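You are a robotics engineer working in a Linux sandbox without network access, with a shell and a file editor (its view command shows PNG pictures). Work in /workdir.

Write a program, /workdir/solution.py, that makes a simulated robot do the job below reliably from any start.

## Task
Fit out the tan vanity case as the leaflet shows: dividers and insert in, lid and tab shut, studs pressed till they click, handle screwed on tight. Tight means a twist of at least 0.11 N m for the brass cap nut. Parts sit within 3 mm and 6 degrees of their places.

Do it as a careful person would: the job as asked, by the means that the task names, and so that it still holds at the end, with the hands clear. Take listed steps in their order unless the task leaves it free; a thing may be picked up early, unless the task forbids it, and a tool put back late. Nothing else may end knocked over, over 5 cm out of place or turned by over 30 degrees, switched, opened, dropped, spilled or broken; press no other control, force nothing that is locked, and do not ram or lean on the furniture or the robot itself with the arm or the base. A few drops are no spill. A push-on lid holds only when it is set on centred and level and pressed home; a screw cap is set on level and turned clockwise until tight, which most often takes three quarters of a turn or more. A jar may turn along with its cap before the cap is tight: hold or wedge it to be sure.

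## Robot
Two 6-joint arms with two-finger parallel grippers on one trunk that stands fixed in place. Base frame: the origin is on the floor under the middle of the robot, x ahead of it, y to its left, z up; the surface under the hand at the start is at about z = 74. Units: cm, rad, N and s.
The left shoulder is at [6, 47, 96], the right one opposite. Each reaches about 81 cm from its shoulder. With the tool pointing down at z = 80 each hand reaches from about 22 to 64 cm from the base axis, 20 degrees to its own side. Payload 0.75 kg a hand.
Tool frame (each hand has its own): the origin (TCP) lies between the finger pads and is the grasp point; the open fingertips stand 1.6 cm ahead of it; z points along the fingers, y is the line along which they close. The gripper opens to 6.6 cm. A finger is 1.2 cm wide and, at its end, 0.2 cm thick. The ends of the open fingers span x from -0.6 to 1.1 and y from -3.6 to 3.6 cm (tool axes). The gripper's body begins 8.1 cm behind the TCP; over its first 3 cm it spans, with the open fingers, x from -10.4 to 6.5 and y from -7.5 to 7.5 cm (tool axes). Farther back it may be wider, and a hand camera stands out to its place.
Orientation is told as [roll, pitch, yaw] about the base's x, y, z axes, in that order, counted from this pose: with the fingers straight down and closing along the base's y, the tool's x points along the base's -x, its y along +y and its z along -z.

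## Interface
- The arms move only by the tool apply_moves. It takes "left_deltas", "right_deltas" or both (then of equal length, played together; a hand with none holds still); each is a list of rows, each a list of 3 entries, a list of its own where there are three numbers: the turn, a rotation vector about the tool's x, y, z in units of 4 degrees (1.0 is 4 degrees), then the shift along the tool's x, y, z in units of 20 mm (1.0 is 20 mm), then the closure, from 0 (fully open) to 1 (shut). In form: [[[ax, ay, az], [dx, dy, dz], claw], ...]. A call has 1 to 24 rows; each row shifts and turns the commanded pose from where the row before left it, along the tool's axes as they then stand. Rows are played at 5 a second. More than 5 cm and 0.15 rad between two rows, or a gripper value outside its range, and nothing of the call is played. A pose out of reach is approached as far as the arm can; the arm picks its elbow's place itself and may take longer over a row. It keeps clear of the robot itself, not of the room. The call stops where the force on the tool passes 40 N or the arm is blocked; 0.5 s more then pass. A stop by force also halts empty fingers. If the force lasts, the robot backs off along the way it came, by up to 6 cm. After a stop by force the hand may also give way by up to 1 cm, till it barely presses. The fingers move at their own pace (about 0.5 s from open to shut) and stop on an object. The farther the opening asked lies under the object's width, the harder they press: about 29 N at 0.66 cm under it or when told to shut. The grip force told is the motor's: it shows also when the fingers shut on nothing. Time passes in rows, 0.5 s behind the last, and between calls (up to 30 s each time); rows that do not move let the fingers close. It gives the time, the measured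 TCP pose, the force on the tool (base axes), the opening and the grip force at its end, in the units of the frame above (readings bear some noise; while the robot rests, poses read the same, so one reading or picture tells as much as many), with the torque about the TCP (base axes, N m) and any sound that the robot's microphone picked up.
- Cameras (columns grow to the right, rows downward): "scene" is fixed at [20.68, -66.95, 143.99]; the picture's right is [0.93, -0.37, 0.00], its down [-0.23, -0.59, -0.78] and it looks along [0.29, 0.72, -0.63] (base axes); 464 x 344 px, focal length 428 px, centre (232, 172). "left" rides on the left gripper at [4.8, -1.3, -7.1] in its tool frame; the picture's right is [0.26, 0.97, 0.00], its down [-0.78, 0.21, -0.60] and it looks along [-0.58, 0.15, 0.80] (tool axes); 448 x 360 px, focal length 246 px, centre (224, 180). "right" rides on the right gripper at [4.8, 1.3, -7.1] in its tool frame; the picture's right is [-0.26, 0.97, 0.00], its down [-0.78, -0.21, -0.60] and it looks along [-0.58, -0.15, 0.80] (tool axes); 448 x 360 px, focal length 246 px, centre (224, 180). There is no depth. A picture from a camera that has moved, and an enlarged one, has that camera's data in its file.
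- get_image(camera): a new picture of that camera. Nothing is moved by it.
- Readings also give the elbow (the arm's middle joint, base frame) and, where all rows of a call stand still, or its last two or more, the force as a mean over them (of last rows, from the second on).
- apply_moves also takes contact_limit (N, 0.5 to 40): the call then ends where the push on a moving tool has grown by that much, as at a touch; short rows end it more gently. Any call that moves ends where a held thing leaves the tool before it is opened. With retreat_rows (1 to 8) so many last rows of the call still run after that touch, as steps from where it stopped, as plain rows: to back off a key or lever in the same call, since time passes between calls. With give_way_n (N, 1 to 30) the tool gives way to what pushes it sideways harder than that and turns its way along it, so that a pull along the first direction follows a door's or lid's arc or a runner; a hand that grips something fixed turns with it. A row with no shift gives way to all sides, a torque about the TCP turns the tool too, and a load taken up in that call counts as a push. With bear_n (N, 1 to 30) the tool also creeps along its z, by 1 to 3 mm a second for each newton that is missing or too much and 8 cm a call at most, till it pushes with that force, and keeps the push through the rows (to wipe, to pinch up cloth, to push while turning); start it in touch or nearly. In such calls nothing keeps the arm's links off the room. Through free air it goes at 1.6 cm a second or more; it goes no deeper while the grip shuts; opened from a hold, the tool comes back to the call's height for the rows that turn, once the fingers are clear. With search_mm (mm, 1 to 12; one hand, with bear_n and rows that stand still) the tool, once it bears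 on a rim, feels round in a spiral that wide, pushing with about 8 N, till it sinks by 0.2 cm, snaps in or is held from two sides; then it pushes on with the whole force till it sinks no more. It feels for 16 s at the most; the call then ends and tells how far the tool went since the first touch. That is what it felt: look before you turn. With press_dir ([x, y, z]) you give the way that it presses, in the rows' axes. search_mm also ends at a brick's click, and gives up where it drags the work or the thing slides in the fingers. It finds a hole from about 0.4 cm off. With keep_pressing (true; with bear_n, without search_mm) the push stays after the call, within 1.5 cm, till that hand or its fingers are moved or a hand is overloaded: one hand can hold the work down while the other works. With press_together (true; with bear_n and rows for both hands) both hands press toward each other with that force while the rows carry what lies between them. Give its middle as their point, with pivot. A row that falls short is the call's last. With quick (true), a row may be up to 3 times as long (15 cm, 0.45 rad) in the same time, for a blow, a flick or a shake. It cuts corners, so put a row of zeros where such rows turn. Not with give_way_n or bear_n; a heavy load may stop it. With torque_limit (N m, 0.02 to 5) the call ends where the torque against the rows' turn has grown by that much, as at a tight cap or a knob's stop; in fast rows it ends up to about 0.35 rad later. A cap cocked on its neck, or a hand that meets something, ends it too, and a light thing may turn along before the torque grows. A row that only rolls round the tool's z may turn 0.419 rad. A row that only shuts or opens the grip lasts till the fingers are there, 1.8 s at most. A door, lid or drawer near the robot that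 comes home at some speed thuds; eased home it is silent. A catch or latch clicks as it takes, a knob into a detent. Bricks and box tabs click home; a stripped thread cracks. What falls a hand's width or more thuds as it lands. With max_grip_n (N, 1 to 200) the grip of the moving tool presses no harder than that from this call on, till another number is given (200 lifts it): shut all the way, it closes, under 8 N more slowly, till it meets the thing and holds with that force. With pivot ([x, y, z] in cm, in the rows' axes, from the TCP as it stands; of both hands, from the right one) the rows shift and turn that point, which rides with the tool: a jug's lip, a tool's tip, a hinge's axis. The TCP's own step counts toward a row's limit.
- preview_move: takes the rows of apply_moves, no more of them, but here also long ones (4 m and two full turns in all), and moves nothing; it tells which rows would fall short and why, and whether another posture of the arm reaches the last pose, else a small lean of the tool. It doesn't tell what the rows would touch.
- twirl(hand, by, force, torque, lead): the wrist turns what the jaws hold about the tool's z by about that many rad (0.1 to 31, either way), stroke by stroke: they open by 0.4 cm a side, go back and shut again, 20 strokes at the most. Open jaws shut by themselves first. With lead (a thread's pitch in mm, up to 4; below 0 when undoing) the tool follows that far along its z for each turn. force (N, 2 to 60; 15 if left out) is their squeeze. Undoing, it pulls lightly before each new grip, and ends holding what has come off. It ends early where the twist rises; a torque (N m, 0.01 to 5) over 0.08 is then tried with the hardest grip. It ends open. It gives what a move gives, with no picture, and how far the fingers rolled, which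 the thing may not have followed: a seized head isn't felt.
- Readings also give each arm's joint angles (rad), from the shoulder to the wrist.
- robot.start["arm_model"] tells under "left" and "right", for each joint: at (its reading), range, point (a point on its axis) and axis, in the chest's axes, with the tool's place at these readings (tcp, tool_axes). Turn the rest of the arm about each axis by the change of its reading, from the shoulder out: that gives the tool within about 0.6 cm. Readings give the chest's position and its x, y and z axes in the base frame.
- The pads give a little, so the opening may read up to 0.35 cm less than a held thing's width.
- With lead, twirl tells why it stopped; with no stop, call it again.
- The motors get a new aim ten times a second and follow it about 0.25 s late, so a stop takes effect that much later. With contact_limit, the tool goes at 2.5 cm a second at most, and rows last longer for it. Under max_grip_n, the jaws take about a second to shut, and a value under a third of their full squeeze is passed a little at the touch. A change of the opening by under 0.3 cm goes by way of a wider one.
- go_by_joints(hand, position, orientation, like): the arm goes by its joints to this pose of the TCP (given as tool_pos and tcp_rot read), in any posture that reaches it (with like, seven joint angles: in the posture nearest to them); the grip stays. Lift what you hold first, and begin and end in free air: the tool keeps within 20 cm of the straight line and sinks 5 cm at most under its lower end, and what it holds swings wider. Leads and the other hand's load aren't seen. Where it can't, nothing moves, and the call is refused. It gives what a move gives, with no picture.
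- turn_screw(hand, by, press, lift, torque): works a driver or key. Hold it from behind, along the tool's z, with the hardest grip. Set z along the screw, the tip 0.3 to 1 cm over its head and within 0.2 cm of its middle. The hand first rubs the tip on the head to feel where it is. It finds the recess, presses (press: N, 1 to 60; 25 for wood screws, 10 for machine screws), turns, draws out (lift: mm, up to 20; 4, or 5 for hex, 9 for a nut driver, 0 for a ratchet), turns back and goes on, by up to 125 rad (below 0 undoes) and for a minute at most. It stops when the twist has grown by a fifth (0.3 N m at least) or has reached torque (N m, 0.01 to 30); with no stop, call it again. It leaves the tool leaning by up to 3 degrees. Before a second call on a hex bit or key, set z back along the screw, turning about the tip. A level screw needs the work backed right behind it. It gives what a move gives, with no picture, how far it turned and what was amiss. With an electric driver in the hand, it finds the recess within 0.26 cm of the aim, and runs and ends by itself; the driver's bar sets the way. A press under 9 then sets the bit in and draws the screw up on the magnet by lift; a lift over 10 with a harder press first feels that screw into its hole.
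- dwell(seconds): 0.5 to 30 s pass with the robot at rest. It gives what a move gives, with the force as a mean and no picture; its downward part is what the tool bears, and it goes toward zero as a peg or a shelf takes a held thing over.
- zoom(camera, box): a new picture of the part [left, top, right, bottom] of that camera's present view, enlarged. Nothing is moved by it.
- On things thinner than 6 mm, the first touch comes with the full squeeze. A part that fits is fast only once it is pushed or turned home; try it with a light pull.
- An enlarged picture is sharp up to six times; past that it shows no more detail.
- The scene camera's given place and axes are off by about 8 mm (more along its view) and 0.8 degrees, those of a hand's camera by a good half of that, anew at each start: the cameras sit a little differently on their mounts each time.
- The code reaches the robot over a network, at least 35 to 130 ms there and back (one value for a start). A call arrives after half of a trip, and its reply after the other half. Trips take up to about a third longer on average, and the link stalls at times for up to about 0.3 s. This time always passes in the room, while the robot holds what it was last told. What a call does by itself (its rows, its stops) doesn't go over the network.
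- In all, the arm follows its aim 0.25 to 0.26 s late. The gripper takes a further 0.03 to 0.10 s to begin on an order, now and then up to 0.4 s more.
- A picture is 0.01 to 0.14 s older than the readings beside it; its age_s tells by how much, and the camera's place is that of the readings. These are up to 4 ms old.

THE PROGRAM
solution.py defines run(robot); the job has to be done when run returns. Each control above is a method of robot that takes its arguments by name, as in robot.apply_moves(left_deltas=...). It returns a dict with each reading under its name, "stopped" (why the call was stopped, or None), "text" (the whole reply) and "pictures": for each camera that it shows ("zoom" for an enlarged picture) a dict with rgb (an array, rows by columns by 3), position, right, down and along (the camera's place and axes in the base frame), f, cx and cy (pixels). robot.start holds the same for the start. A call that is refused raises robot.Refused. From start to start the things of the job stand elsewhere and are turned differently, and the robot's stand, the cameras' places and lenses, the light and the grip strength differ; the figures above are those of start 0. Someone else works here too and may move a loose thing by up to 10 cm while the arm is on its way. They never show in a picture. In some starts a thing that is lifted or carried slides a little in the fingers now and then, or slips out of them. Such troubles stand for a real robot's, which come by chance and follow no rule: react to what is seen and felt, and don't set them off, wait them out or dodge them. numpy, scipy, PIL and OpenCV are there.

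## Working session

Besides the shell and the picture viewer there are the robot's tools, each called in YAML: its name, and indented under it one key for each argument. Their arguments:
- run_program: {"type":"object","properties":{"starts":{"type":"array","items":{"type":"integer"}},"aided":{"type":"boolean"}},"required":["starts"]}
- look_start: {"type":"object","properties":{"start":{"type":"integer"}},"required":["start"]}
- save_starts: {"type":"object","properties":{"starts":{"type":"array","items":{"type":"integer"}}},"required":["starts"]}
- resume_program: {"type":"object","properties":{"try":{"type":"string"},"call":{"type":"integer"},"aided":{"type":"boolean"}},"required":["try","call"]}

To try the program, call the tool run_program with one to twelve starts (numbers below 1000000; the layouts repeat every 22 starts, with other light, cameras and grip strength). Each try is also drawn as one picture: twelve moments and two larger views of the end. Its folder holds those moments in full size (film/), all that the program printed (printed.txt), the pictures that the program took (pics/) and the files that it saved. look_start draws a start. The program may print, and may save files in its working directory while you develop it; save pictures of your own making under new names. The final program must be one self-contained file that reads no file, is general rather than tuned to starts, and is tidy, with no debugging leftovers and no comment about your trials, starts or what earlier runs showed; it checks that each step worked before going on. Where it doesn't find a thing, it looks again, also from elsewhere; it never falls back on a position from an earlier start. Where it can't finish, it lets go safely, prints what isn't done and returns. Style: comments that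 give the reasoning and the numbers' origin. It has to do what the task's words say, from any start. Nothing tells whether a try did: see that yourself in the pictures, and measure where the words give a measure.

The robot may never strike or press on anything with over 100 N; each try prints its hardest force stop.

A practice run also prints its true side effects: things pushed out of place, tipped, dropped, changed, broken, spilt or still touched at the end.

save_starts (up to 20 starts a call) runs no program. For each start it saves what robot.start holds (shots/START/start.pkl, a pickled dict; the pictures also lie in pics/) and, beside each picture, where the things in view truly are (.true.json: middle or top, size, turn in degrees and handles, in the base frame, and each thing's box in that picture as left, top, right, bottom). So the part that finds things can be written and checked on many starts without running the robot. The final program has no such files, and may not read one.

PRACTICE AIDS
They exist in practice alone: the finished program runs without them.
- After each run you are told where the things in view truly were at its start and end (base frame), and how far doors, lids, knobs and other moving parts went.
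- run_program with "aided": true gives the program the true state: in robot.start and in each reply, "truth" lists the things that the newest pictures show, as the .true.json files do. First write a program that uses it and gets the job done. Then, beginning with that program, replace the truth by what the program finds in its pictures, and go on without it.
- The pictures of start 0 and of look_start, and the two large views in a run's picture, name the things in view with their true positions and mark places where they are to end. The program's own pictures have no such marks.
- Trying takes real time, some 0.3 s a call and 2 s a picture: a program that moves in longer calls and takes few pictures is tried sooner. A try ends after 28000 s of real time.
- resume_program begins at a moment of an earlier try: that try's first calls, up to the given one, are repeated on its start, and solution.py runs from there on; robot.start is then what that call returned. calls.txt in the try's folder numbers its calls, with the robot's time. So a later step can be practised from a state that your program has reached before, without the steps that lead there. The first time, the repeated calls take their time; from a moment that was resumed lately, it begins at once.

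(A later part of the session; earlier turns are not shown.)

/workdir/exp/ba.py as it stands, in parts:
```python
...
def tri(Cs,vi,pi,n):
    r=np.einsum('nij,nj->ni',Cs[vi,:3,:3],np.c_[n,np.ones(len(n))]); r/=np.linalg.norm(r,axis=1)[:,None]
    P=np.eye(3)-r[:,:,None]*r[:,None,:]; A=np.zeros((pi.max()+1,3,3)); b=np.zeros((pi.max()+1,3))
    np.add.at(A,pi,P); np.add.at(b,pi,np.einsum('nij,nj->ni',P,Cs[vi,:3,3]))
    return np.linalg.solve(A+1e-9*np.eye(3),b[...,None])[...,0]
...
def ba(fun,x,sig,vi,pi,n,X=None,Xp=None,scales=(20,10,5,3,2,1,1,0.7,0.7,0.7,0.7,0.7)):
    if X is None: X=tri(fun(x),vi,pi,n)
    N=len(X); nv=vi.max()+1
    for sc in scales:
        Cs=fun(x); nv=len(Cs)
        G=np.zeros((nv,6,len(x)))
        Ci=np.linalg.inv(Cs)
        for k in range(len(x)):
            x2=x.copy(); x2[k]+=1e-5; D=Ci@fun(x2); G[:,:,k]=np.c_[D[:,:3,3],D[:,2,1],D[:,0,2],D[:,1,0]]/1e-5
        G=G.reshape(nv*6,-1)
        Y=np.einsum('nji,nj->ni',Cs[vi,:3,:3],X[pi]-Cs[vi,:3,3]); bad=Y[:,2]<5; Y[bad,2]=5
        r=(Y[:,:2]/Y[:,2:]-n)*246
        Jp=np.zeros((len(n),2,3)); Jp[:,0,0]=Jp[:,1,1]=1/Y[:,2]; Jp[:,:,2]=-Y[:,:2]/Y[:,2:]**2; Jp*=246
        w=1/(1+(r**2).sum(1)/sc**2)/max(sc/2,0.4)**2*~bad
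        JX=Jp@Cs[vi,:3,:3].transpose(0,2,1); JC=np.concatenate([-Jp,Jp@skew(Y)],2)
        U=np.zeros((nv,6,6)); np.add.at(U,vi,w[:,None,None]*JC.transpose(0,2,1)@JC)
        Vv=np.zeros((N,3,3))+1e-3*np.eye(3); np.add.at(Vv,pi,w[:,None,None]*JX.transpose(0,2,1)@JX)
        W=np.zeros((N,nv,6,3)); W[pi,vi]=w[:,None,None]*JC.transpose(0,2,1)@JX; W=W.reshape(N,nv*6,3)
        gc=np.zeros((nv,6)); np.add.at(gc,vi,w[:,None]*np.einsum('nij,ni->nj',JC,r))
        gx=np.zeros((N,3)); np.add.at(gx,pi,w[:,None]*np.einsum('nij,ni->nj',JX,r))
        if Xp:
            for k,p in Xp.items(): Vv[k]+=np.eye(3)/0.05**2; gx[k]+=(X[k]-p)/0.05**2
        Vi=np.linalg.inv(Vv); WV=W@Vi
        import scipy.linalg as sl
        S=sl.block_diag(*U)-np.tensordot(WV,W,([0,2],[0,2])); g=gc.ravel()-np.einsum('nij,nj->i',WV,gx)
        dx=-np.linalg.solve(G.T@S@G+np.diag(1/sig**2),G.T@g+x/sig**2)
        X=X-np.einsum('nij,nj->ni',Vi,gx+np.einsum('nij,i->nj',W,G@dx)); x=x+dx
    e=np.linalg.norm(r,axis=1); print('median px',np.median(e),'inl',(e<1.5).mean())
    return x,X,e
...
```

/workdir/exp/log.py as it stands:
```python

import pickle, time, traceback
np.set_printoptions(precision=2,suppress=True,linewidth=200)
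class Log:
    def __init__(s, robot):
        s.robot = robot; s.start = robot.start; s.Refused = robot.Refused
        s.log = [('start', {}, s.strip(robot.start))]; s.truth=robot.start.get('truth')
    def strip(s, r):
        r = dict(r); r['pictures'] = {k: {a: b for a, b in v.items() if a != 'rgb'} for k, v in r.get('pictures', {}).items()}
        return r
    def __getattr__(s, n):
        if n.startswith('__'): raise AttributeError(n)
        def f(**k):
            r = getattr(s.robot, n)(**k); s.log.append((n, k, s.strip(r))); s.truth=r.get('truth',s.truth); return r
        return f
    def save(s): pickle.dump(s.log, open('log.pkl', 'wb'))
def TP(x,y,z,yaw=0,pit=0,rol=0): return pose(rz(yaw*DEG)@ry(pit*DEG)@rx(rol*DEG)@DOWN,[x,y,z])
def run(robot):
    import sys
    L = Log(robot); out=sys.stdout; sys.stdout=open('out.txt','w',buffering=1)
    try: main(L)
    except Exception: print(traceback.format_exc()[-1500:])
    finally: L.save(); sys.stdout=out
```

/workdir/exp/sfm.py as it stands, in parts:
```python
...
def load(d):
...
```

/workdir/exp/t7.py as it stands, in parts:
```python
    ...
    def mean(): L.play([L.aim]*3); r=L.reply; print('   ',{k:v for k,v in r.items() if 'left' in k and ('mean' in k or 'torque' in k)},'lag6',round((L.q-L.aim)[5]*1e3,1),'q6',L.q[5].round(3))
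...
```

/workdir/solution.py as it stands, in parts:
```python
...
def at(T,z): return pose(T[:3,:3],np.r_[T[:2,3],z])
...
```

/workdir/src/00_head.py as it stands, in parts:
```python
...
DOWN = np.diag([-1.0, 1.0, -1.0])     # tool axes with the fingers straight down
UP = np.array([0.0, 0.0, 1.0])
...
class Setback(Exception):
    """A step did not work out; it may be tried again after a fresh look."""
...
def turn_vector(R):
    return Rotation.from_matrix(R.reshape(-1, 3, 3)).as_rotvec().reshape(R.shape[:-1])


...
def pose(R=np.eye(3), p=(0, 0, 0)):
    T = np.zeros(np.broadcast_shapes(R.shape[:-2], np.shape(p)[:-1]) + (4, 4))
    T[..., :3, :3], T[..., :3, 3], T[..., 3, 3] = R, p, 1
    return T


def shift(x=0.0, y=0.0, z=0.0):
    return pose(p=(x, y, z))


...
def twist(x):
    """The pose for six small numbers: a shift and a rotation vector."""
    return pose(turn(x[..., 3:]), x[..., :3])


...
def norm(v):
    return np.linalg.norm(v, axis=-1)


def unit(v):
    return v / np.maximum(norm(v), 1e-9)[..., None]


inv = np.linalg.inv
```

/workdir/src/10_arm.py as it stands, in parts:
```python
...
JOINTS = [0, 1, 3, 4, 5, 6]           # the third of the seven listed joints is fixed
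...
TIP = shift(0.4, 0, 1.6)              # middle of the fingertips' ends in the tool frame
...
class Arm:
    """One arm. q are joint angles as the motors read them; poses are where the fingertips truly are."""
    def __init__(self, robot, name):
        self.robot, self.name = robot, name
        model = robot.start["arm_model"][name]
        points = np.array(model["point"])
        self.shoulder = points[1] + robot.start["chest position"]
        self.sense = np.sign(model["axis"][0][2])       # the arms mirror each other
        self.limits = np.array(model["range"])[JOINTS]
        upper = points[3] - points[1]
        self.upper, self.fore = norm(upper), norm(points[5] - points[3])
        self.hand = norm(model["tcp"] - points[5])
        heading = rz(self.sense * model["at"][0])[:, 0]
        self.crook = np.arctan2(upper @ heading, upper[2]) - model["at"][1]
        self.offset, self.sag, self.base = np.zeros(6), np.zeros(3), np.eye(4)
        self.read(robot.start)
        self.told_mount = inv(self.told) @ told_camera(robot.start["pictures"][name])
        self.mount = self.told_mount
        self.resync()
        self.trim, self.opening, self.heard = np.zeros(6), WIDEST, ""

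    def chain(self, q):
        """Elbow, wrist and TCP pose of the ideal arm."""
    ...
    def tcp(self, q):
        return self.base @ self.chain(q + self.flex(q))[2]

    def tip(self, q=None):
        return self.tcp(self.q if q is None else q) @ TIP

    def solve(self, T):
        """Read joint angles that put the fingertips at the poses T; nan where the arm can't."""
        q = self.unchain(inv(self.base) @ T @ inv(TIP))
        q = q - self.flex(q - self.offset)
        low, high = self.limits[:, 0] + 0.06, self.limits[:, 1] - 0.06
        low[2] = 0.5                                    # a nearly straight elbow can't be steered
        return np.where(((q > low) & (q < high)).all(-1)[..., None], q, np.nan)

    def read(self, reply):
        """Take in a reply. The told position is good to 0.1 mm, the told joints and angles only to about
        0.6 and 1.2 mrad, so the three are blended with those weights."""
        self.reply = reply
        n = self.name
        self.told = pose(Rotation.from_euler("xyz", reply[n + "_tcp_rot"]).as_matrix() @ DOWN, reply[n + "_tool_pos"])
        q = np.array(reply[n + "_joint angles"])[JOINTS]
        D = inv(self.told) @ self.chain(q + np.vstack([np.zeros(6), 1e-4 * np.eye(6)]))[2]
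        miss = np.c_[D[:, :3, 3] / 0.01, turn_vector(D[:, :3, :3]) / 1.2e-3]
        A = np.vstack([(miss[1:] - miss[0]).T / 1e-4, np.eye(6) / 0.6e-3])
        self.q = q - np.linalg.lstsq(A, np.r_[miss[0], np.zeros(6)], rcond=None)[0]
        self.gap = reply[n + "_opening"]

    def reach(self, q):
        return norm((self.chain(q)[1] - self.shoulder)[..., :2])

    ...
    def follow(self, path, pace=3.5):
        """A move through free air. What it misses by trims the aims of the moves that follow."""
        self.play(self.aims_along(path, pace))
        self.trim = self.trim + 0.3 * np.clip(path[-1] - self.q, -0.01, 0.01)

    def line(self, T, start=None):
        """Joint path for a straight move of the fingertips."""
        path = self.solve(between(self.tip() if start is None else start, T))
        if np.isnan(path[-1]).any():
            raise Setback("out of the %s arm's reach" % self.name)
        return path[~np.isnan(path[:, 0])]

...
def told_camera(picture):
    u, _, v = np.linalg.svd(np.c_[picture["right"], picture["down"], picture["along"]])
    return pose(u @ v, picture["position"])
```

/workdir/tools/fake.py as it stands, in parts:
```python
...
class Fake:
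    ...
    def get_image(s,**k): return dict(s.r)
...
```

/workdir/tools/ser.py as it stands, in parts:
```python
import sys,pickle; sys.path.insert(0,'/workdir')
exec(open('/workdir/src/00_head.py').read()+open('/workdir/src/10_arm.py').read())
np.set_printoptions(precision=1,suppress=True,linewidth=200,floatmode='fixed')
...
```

View /workdir/tmp/m2.png

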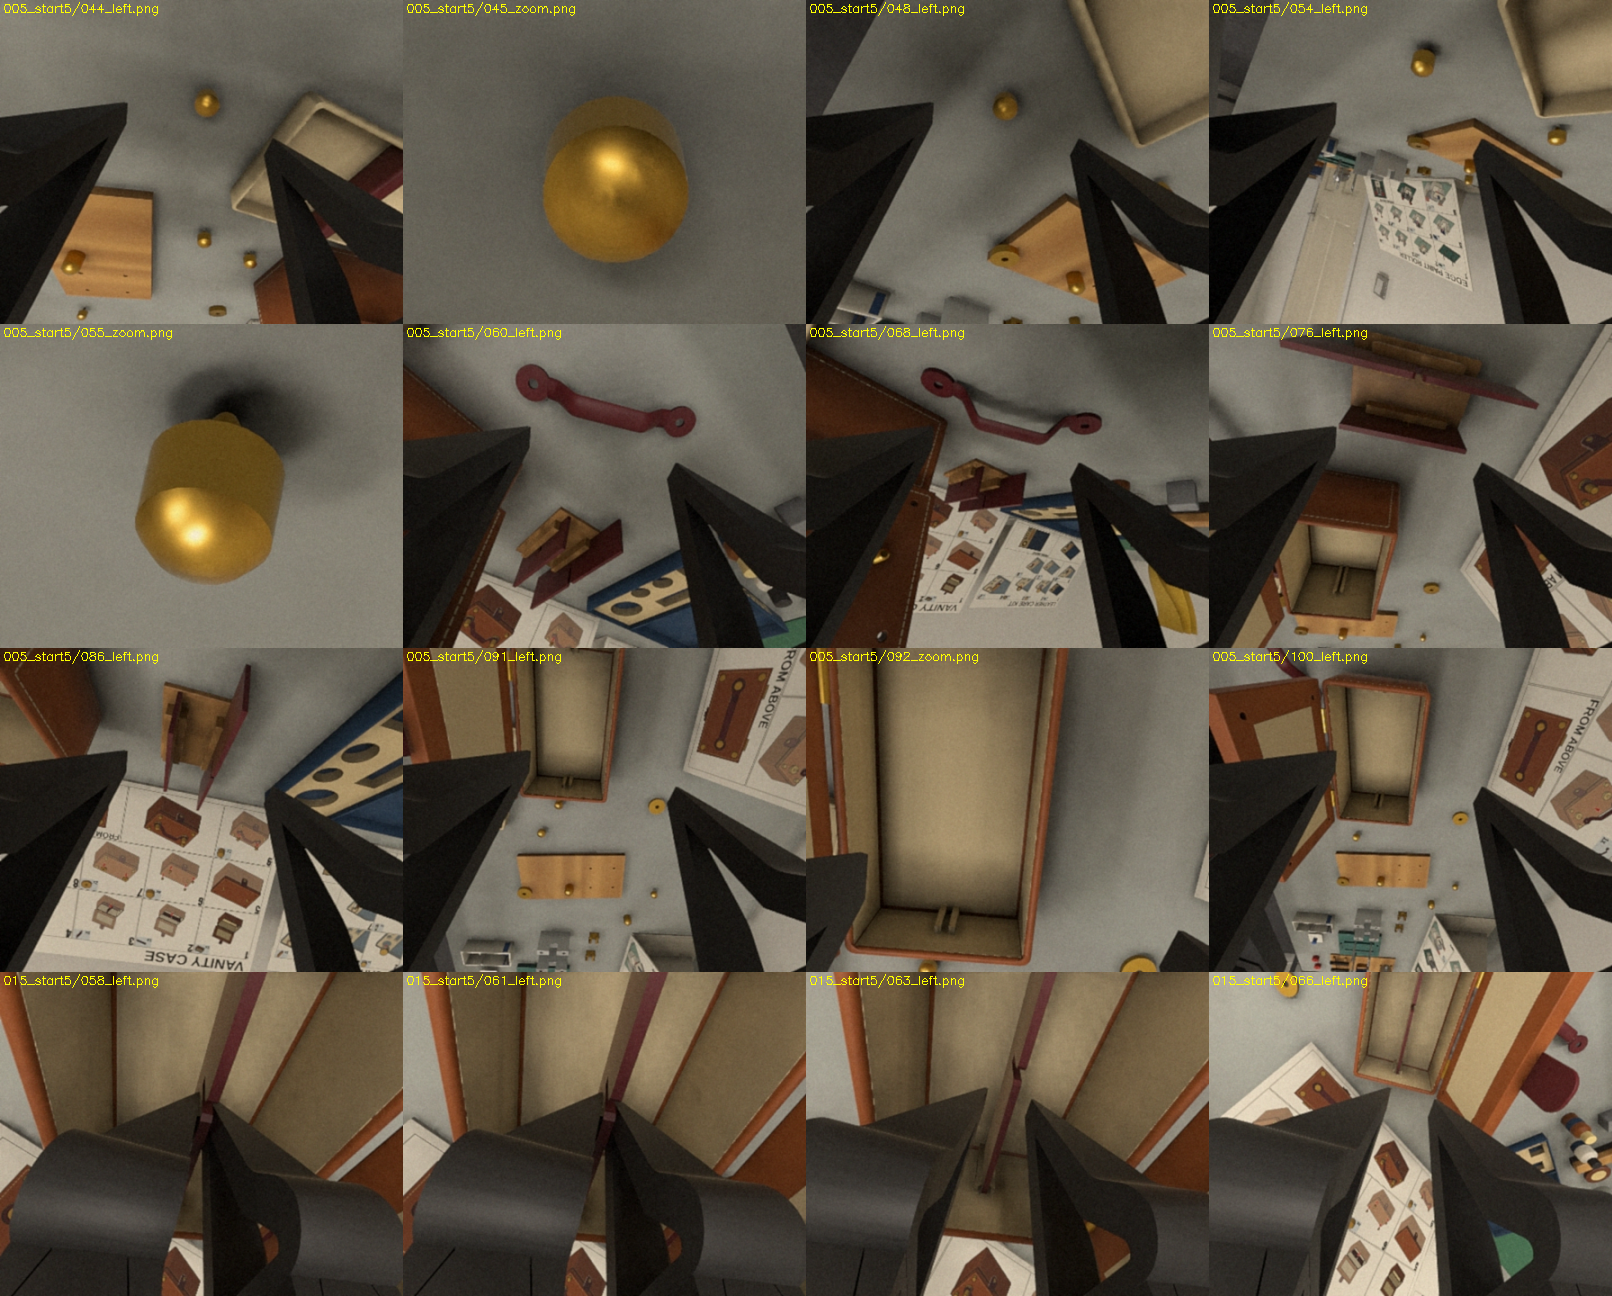

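```bash
cd /workdir; python - <<'E'
import re
s=open('src/10_arm.py').read()
old=s[s.index('    def read(self, reply):'):s.index('    def reach(self, q):')]
new='''    def blend(self, q, T, joint_error, angle_error):
        """The joint angles that best agree with q and with a told TCP pose, whose position is good to 0.1 mm."""
        D = inv(T) @ self.chain(q + np.vstack([np.zeros(6), 1e-4 * np.eye(6)]))[2]
        miss = np.c_[D[:, :3, 3] / 0.01, turn_vector(D[:, :3, :3]) / angle_error]
        A = np.vstack([(miss[1:] - miss[0]).T / 1e-4, np.eye(6) / joint_error])
        return q - np.linalg.lstsq(A, np.r_[miss[0], np.zeros(6)], rcond=None)[0]

    def read(self, reply):
        """Take in a reply. Its joints scatter by about 0.6 mrad and the tool's angles by 1.2."""
        self.reply = reply
        n = self.name
        told = pose(Rotation.from_euler("xyz", reply[n + "_tcp_rot"]).as_matrix() @ DOWN, reply[n + "_tool_pos"])
        self.q = self.blend(np.array(reply[n + "_joint angles"])[JOINTS], told, 0.6e-3, 1.2e-3)
        self.gap = reply[n + "_opening"]

'''
s=s.replace(old,new).replace('self.told_mount = inv(self.told) @','self.told_mount = inv(self.chain(self.q)[2]) @')
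s=s.replace("self.mount = self.told_mount\n","self.mount, self.fingers, self.white = self.told_mount, TIP, None\n")
s=s.replace("else q) @ TIP","else q) @ self.fingers").replace("@ T @ inv(TIP))","@ T @ inv(self.fingers))")
open('src/10_arm.py','w').write(s)
E
cat > src/20_view.py <<'E'


# ---------------------------------------------------------------- pictures

class View:
    """A picture from a hand's camera, with the arm's state as it was taken."""

    def __init__(self, arm, picture):
        self.arm, self.gap, self.rgb, self.f = arm, arm.gap, picture["rgb"], picture["f"]
        self.centre = np.array([picture["cx"], picture["cy"]]) - 0.5      # pixel 0 has its middle at 0
        self.size = np.array(self.rgb.shape[1::-1])
        # A picture tells the camera's axes to four decimals, finer than any other reading.
        self.q = arm.q = arm.blend(arm.q, told_camera(picture) @ inv(arm.told_mount), 5e-3, 0.2e-3)
        self.camera = arm.tcp(self.q) @ arm.mount

    def local(self, points):
        return (points - self.camera[:3, 3]) @ self.camera[:3, :3]

    def project(self, points):
        p = self.local(points)
        return p[..., :2] / np.maximum(p[..., 2:], 0.1) * self.f + self.centre

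    def rays(self, pixels):
        slopes = (pixels - self.centre) / self.f
        return unit(np.concatenate([slopes, np.ones_like(slopes[..., :1])], -1) @ self.camera[:3, :3].T)

    def holds(self, pixels, border=3):
        return ((pixels > border) & (pixels < self.size - 1 - border)).all(-1)


def snap(arm):
    return View(arm, arm.robot.get_image(camera=arm.name)["pictures"][arm.name])
E
cat > src/30_calib.py <<'E'


# ---------------------------------------------------------------- calibration

def feature_tracks(views):
    """Spots of the room that three or more views show: a list of (view, pixel) sightings for each."""
    sift = cv2.SIFT_create(nfeatures=700, contrastThreshold=0.02, enable_precise_upscale=True)
    pixels, looks = [], []
    for view in views:
        # What is dark in nearly all pictures of a camera are its own fingers.
        own = [other.rgb.max(2) < 0.6 * other.arm.white.max() for other in views if other.arm is view.arm]
        free = ~ndimage.binary_dilation(np.mean(own, 0) > 0.85, iterations=6)
        spots, look = sift.detectAndCompute(cv2.cvtColor(view.rgb, cv2.COLOR_RGB2GRAY), free.astype(np.uint8))
        pixels.append(np.reshape([spot.pt for spot in spots], (-1, 2)))
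        looks.append(np.sqrt(look / look.sum(1, keepdims=True)) if len(spots) > 12 else None)
    parent = {}

    def root(sighting):
        while parent.setdefault(sighting, sighting) != sighting:
            sighting = parent[sighting]
        return sighting

    for i, j in itertools.combinations([k for k, look in enumerate(looks) if look is not None], 2):
        a, b = views[i], views[j]
        unlike = 1 - looks[i] @ looks[j].T
        best, two = unlike.argmin(1), np.partition(unlike, 1, axis=1)
        m = np.flatnonzero((two[:, 0] < 0.64 * two[:, 1]) & (unlike.argmin(0)[best] == np.arange(len(best))))
        # The two rays must nearly meet: within the 6 or 7 degrees that a camera may be off.
        skew = np.cross(a.rays(pixels[i][m]), b.rays(pixels[j][best[m]])) @ unit((b.camera - a.camera)[:3, 3])
        m = m[abs(skew) < 0.15]
        if len(m) < 12:
            continue
        _, agree = cv2.findEssentialMat((pixels[i][m] - a.centre) / a.f, (pixels[j][best[m]] - b.centre) / b.f,
                                        np.eye(3), cv2.RANSAC, 0.99, 1 / a.f, 150)
        if agree is not None and agree.sum() > 10:
            for k in m[agree[:, 0] > 0]:
                parent[root((i, k))] = root((j, best[k]))
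    tracks = {}
    for i, k in list(parent):
        tracks.setdefault(root((i, k)), []).append((i, pixels[i][k]))
    return [track for track in tracks.values() if len({i for i, _ in track}) == len(track) > 2]


def sums(index, values, count):
    total = np.zeros((count,) + values.shape[1:])
    np.add.at(total, index, values)
    return total


def calibrate(arms, views):
    """Bundle adjustment: find each arm's joint offsets, sag, footing and camera mount such that the rays to
    each tracked spot meet. Sets them, corrects the views, and returns the spots that are well fixed."""
    tracks = feature_tracks(views)
    if len(tracks) < 60:
        raise Setback("the pictures have too little in common to calibrate the arms")
    seen_in = np.array([i for track in tracks for i, _ in track])
    spot = np.array([k for k, track in enumerate(tracks) for _ in track])
    slopes = np.array([(pixel - views[i].centre) / views[i].f for track in tracks for i, pixel in track])
    # How far off each number may be: joints by degrees and the camera by 5 mm and half a degree, as the
    # task says; the footing and the sag take up what is left. Each single view may be off a little too.
    spread = np.r_[[0.05] * 6, [0.3] * 3, [0.008] * 3, [0.3] * 3, [0.003] * 3, [0.01] * 3]
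    spread = np.r_[np.tile(spread, len(arms)), np.tile([0.03] * 3 + [1e-3] * 3, len(views))]
    own = [[i for i, view in enumerate(views) if view.arm is arm] for arm in arms]
    joints = np.array([view.q for view in views])

    def cameras(x):
        C = twist(x[21 * len(arms):].reshape(-1, 6))
        for arm, index, y in zip(arms, own, x[:21 * len(arms)].reshape(-1, 21)):
            arm.offset, arm.mount, arm.sag = y[:6], arm.told_mount @ twist(y[6:12]), y[18:]
            arm.base = shift(*arm.shoulder) @ twist(y[12:18]) @ shift(*-arm.shoulder)
            C[index] = arm.tcp(joints[index]) @ arm.mount @ C[index]
        return C

    x, f = np.zeros(len(spread)), views[0].f
    C = cameras(x)[seen_in]
    rays = unit(np.einsum("nij,nj->ni", C[:, :3, :3], np.c_[slopes, np.ones(len(spot))]))
    across = np.eye(3) - rays[:, :, None] * rays[:, None]
    X = np.linalg.solve(sums(spot, across, len(tracks)) + 1e-9 * np.eye(3),
                        sums(spot, across @ C[:, :3, 3:], len(tracks)))[..., 0]
    for slack in (20, 20, 10, 5, 3, 2, 1, 1, 0.7, 0.7, 0.7):              # pixels that a sighting may be off
        D = inv(cameras(x)) @ np.array([cameras(x + step) for step in 1e-5 * np.eye(len(x))[:21 * len(arms)]])
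        G = np.concatenate([D[..., :3, 3], turn_vector(D[..., :3, :3])], -1).reshape(len(D), -1).T / 1e-5
        G = np.c_[G, np.eye(len(G))]                                      # the views' motion for each number
        C = cameras(x)[seen_in]
        Y = np.einsum("nji,nj->ni", C[:, :3, :3], X[spot] - C[:, :3, 3])
        ahead, depth = Y[:, 2] > 5, np.maximum(Y[:, 2:], 5)
        miss = f * (Y[:, :2] / depth - slopes)
        weight = np.sqrt(ahead / (1 + (norm(miss) / slack) ** 2))[:, None, None] / max(slack / 2, 0.4)
        lens = weight * f / depth[..., None] * (np.eye(3)[:2] - (Y[:, :2] / depth)[..., None] * UP)
        by_spot = lens @ np.swapaxes(C[:, :3, :3], 1, 2)
        by_view = np.concatenate([-lens, np.cross(lens, Y[:, None])], 2)
        spot_t, view_t, error = np.swapaxes(by_spot, 1, 2), np.swapaxes(by_view, 1, 2), weight * miss[..., None]
        # The spots are eliminated from the normal equations (Schur's complement).
        loose = inv(sums(spot, spot_t @ by_spot, len(X)) + 1e-3 * np.eye(3))
        W = np.zeros((len(X), len(views), 6, 3))
        W[spot, seen_in] = view_t @ by_spot
        W = W.reshape(len(X), -1, 3)
        pull = sums(spot, spot_t @ error, len(X))
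        S = linalg.block_diag(*sums(seen_in, view_t @ by_view, len(views))) - np.tensordot(W @ loose, W, [(0, 2)] * 2)
        g = sums(seen_in, view_t @ error, len(views)).ravel() - (W @ loose @ pull).sum(0)[:, 0]
        step = -np.linalg.solve(G.T @ S @ G + np.diag(spread ** -2), G.T @ g + x / spread ** 2)
        X, x = X - (loose @ (pull + (G @ step @ W)[..., None]))[..., 0], x + step
    for view, camera in zip(views, cameras(x)):
        view.camera = camera
    note("calibration", len(X), np.median(norm(miss)), x[:42].reshape(2, 21) * 1e3, x[42:].reshape(-1, 6).std(0) * 1e3, np.bincount(seen_in))
    if np.median(norm(miss)) > 1:
        raise Setback("the pictures don't agree on a calibration")
    return X[(sums(spot, 1.0 * (norm(miss) < 1), len(X)) > 2) & (np.trace(loose, axis1=1, axis2=2) < 0.5 ** 2)]
E
cat > exp/s1.py <<'E'
def note(*a): print(*a)
TOUR=[(30,30,-20,0,0),(28,38,20,10,0),(40,45,-30,15,10),(48,42,-100,10,0),(50,32,-140,15,0),(50,20,-90,5,20),(47,15,-160,0,0),(40,15,-120,10,0),(36,22,-70,20,-15),(22,25,-30,10,0),(22,10,0,10,-10),(30,8,-50,0,0),(46,10,-20,20,-30),(40,0,80,10,-20),(30,-2,50,0,-10),(25,0,20,15,0),(34,18,60,15,0),(30,40,0,0,0)]
def main(robot):
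    arms=[Arm(robot,h) for h in('left','right')]; views=[]
    for A in arms:
        s=np.sign(A.shoulder[1]); T=A.tip(); T[2,3]=max(T[2,3],102); A.follow(np.vstack([A.line(T),A.solve(TP(30,40*s,102))]))
    for A in arms[::-1]:
        s=np.sign(A.shoulder[1])
        for x,y,yaw,pit,rol in TOUR:
            q=A.solve(TP(x,s*y,102,s*yaw,pit,s*rol))
            if np.isnan(q).any(): print('no',x,y); continue
            A.follow(q[None]); views.append(snap(A))
        A.white=np.median(np.vstack([v.rgb[:100:4,::4].reshape(-1,3) for v in views if v.arm is A]),0)
    robot.get_image(camera='scene')
    t=time.process_time(); X=calibrate(arms,views); print(time.process_time()-t)
    for A in arms: A.robot=None
    pickle.dump((arms,views,X),open('survey.pkl','wb'))
E
cat src/00_head.py src/10_arm.py src/20_view.py src/30_calib.py exp/log.py exp/s1.py > solution.py; python - <<'E'
import solution as S,pickle,numpy as np
class R: start=pickle.load(open('shots/0/start.pkl','rb'))
A=S.Arm(R,'left'); last=None
for x,y,yaw,p,r in S.TOUR:
    q=A.solve(S.TP(x,y,102,yaw,p,r)); 
    print(x,y,q, A.tip(np.linspace(last,q,20))[:,2,3].min() if last is not None and not np.isnan(q+last).any() else ''); last=q
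print(A.shoulder,A.upper,A.fore,A.hand,A.limits)
E
```

```text
30 30 [ 0.61 -0.2   1.87 -0.    1.47  0.26] 
28 38 [ 0.29 -0.29  1.97  0.1   1.6   0.63] 101.94979345395576
40 45 [ 0.22  0.08  1.59 -0.25  1.66 -0.33] 101.99999999999999
48 42 [ 0.22  0.22  1.38 -0.17  1.55 -1.52] 101.96718729759367
50 32 [ 0.45  0.27  1.32 -0.24  1.44 -1.98] 101.96178654782834
50 20 [ 0.67  0.39  1.16 -0.29  1.37 -0.89] 102.0
47 15 [ 0.67  0.64  0.7  -0.    1.81 -2.12] 101.89939093484611
40 15 [ 0.84  0.43  1.06 -0.17  1.7  -1.27] 101.99999999999997
36 22 [ 0.67  0.45  1.09  0.05  2.03 -0.49] 101.47607395402284
22 25 [ 0.89 -0.16  1.84  0.06  1.62  0.36] 101.99999999999997
22 10 [1.03 0.1  1.55 0.24 1.43 1.02] 101.99999999999999
30 8 [ 1.02  0.36  1.15 -0.    1.63  0.15] 101.99999999999997
46 10 [nan nan nan nan nan nan] 
40 0 [ 0.99  0.53  0.95 -0.14  1.31  2.43] 
30 -2 [ 1.14  0.58  0.8  -0.07  1.6   2.  ] 101.88858539752442
25 0 [1.07 0.59 0.8  0.26 1.78 1.47] 101.59664558035189
34 18 [0.66 0.11 1.54 0.26 1.46 1.68] 102.0
30 40 [ 0.28 -0.34  2.   -0.    1.48  0.28] 102.0
[ 6.   47.02 96.  ] 30.58078808664028 30.00374976565429 19.972776471988062 [[-3.05  3.05]
 [-1.82  1.22]
 [ 0.03  3.11]
 [-3.05  3.05]
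 [-1.83  2.2 ]
 [-3.05  3.05]]
```

```bash
cd /workdir; sed -i 's/(46,10,-20,20,-30)/(44,14,-20,10,-25)/' exp/s1.py; cat src/00_head.py src/10_arm.py src/20_view.py src/30_calib.py exp/log.py exp/s1.py > solution.py; (for i in $(seq 60); do echo $(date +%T) $(free -m | awk '/Mem/{print $3}') $(ps aux | grep -c python); sleep 10; done > tmp/mem.txt 2>&1 &) 
```

```text
(no output)
```

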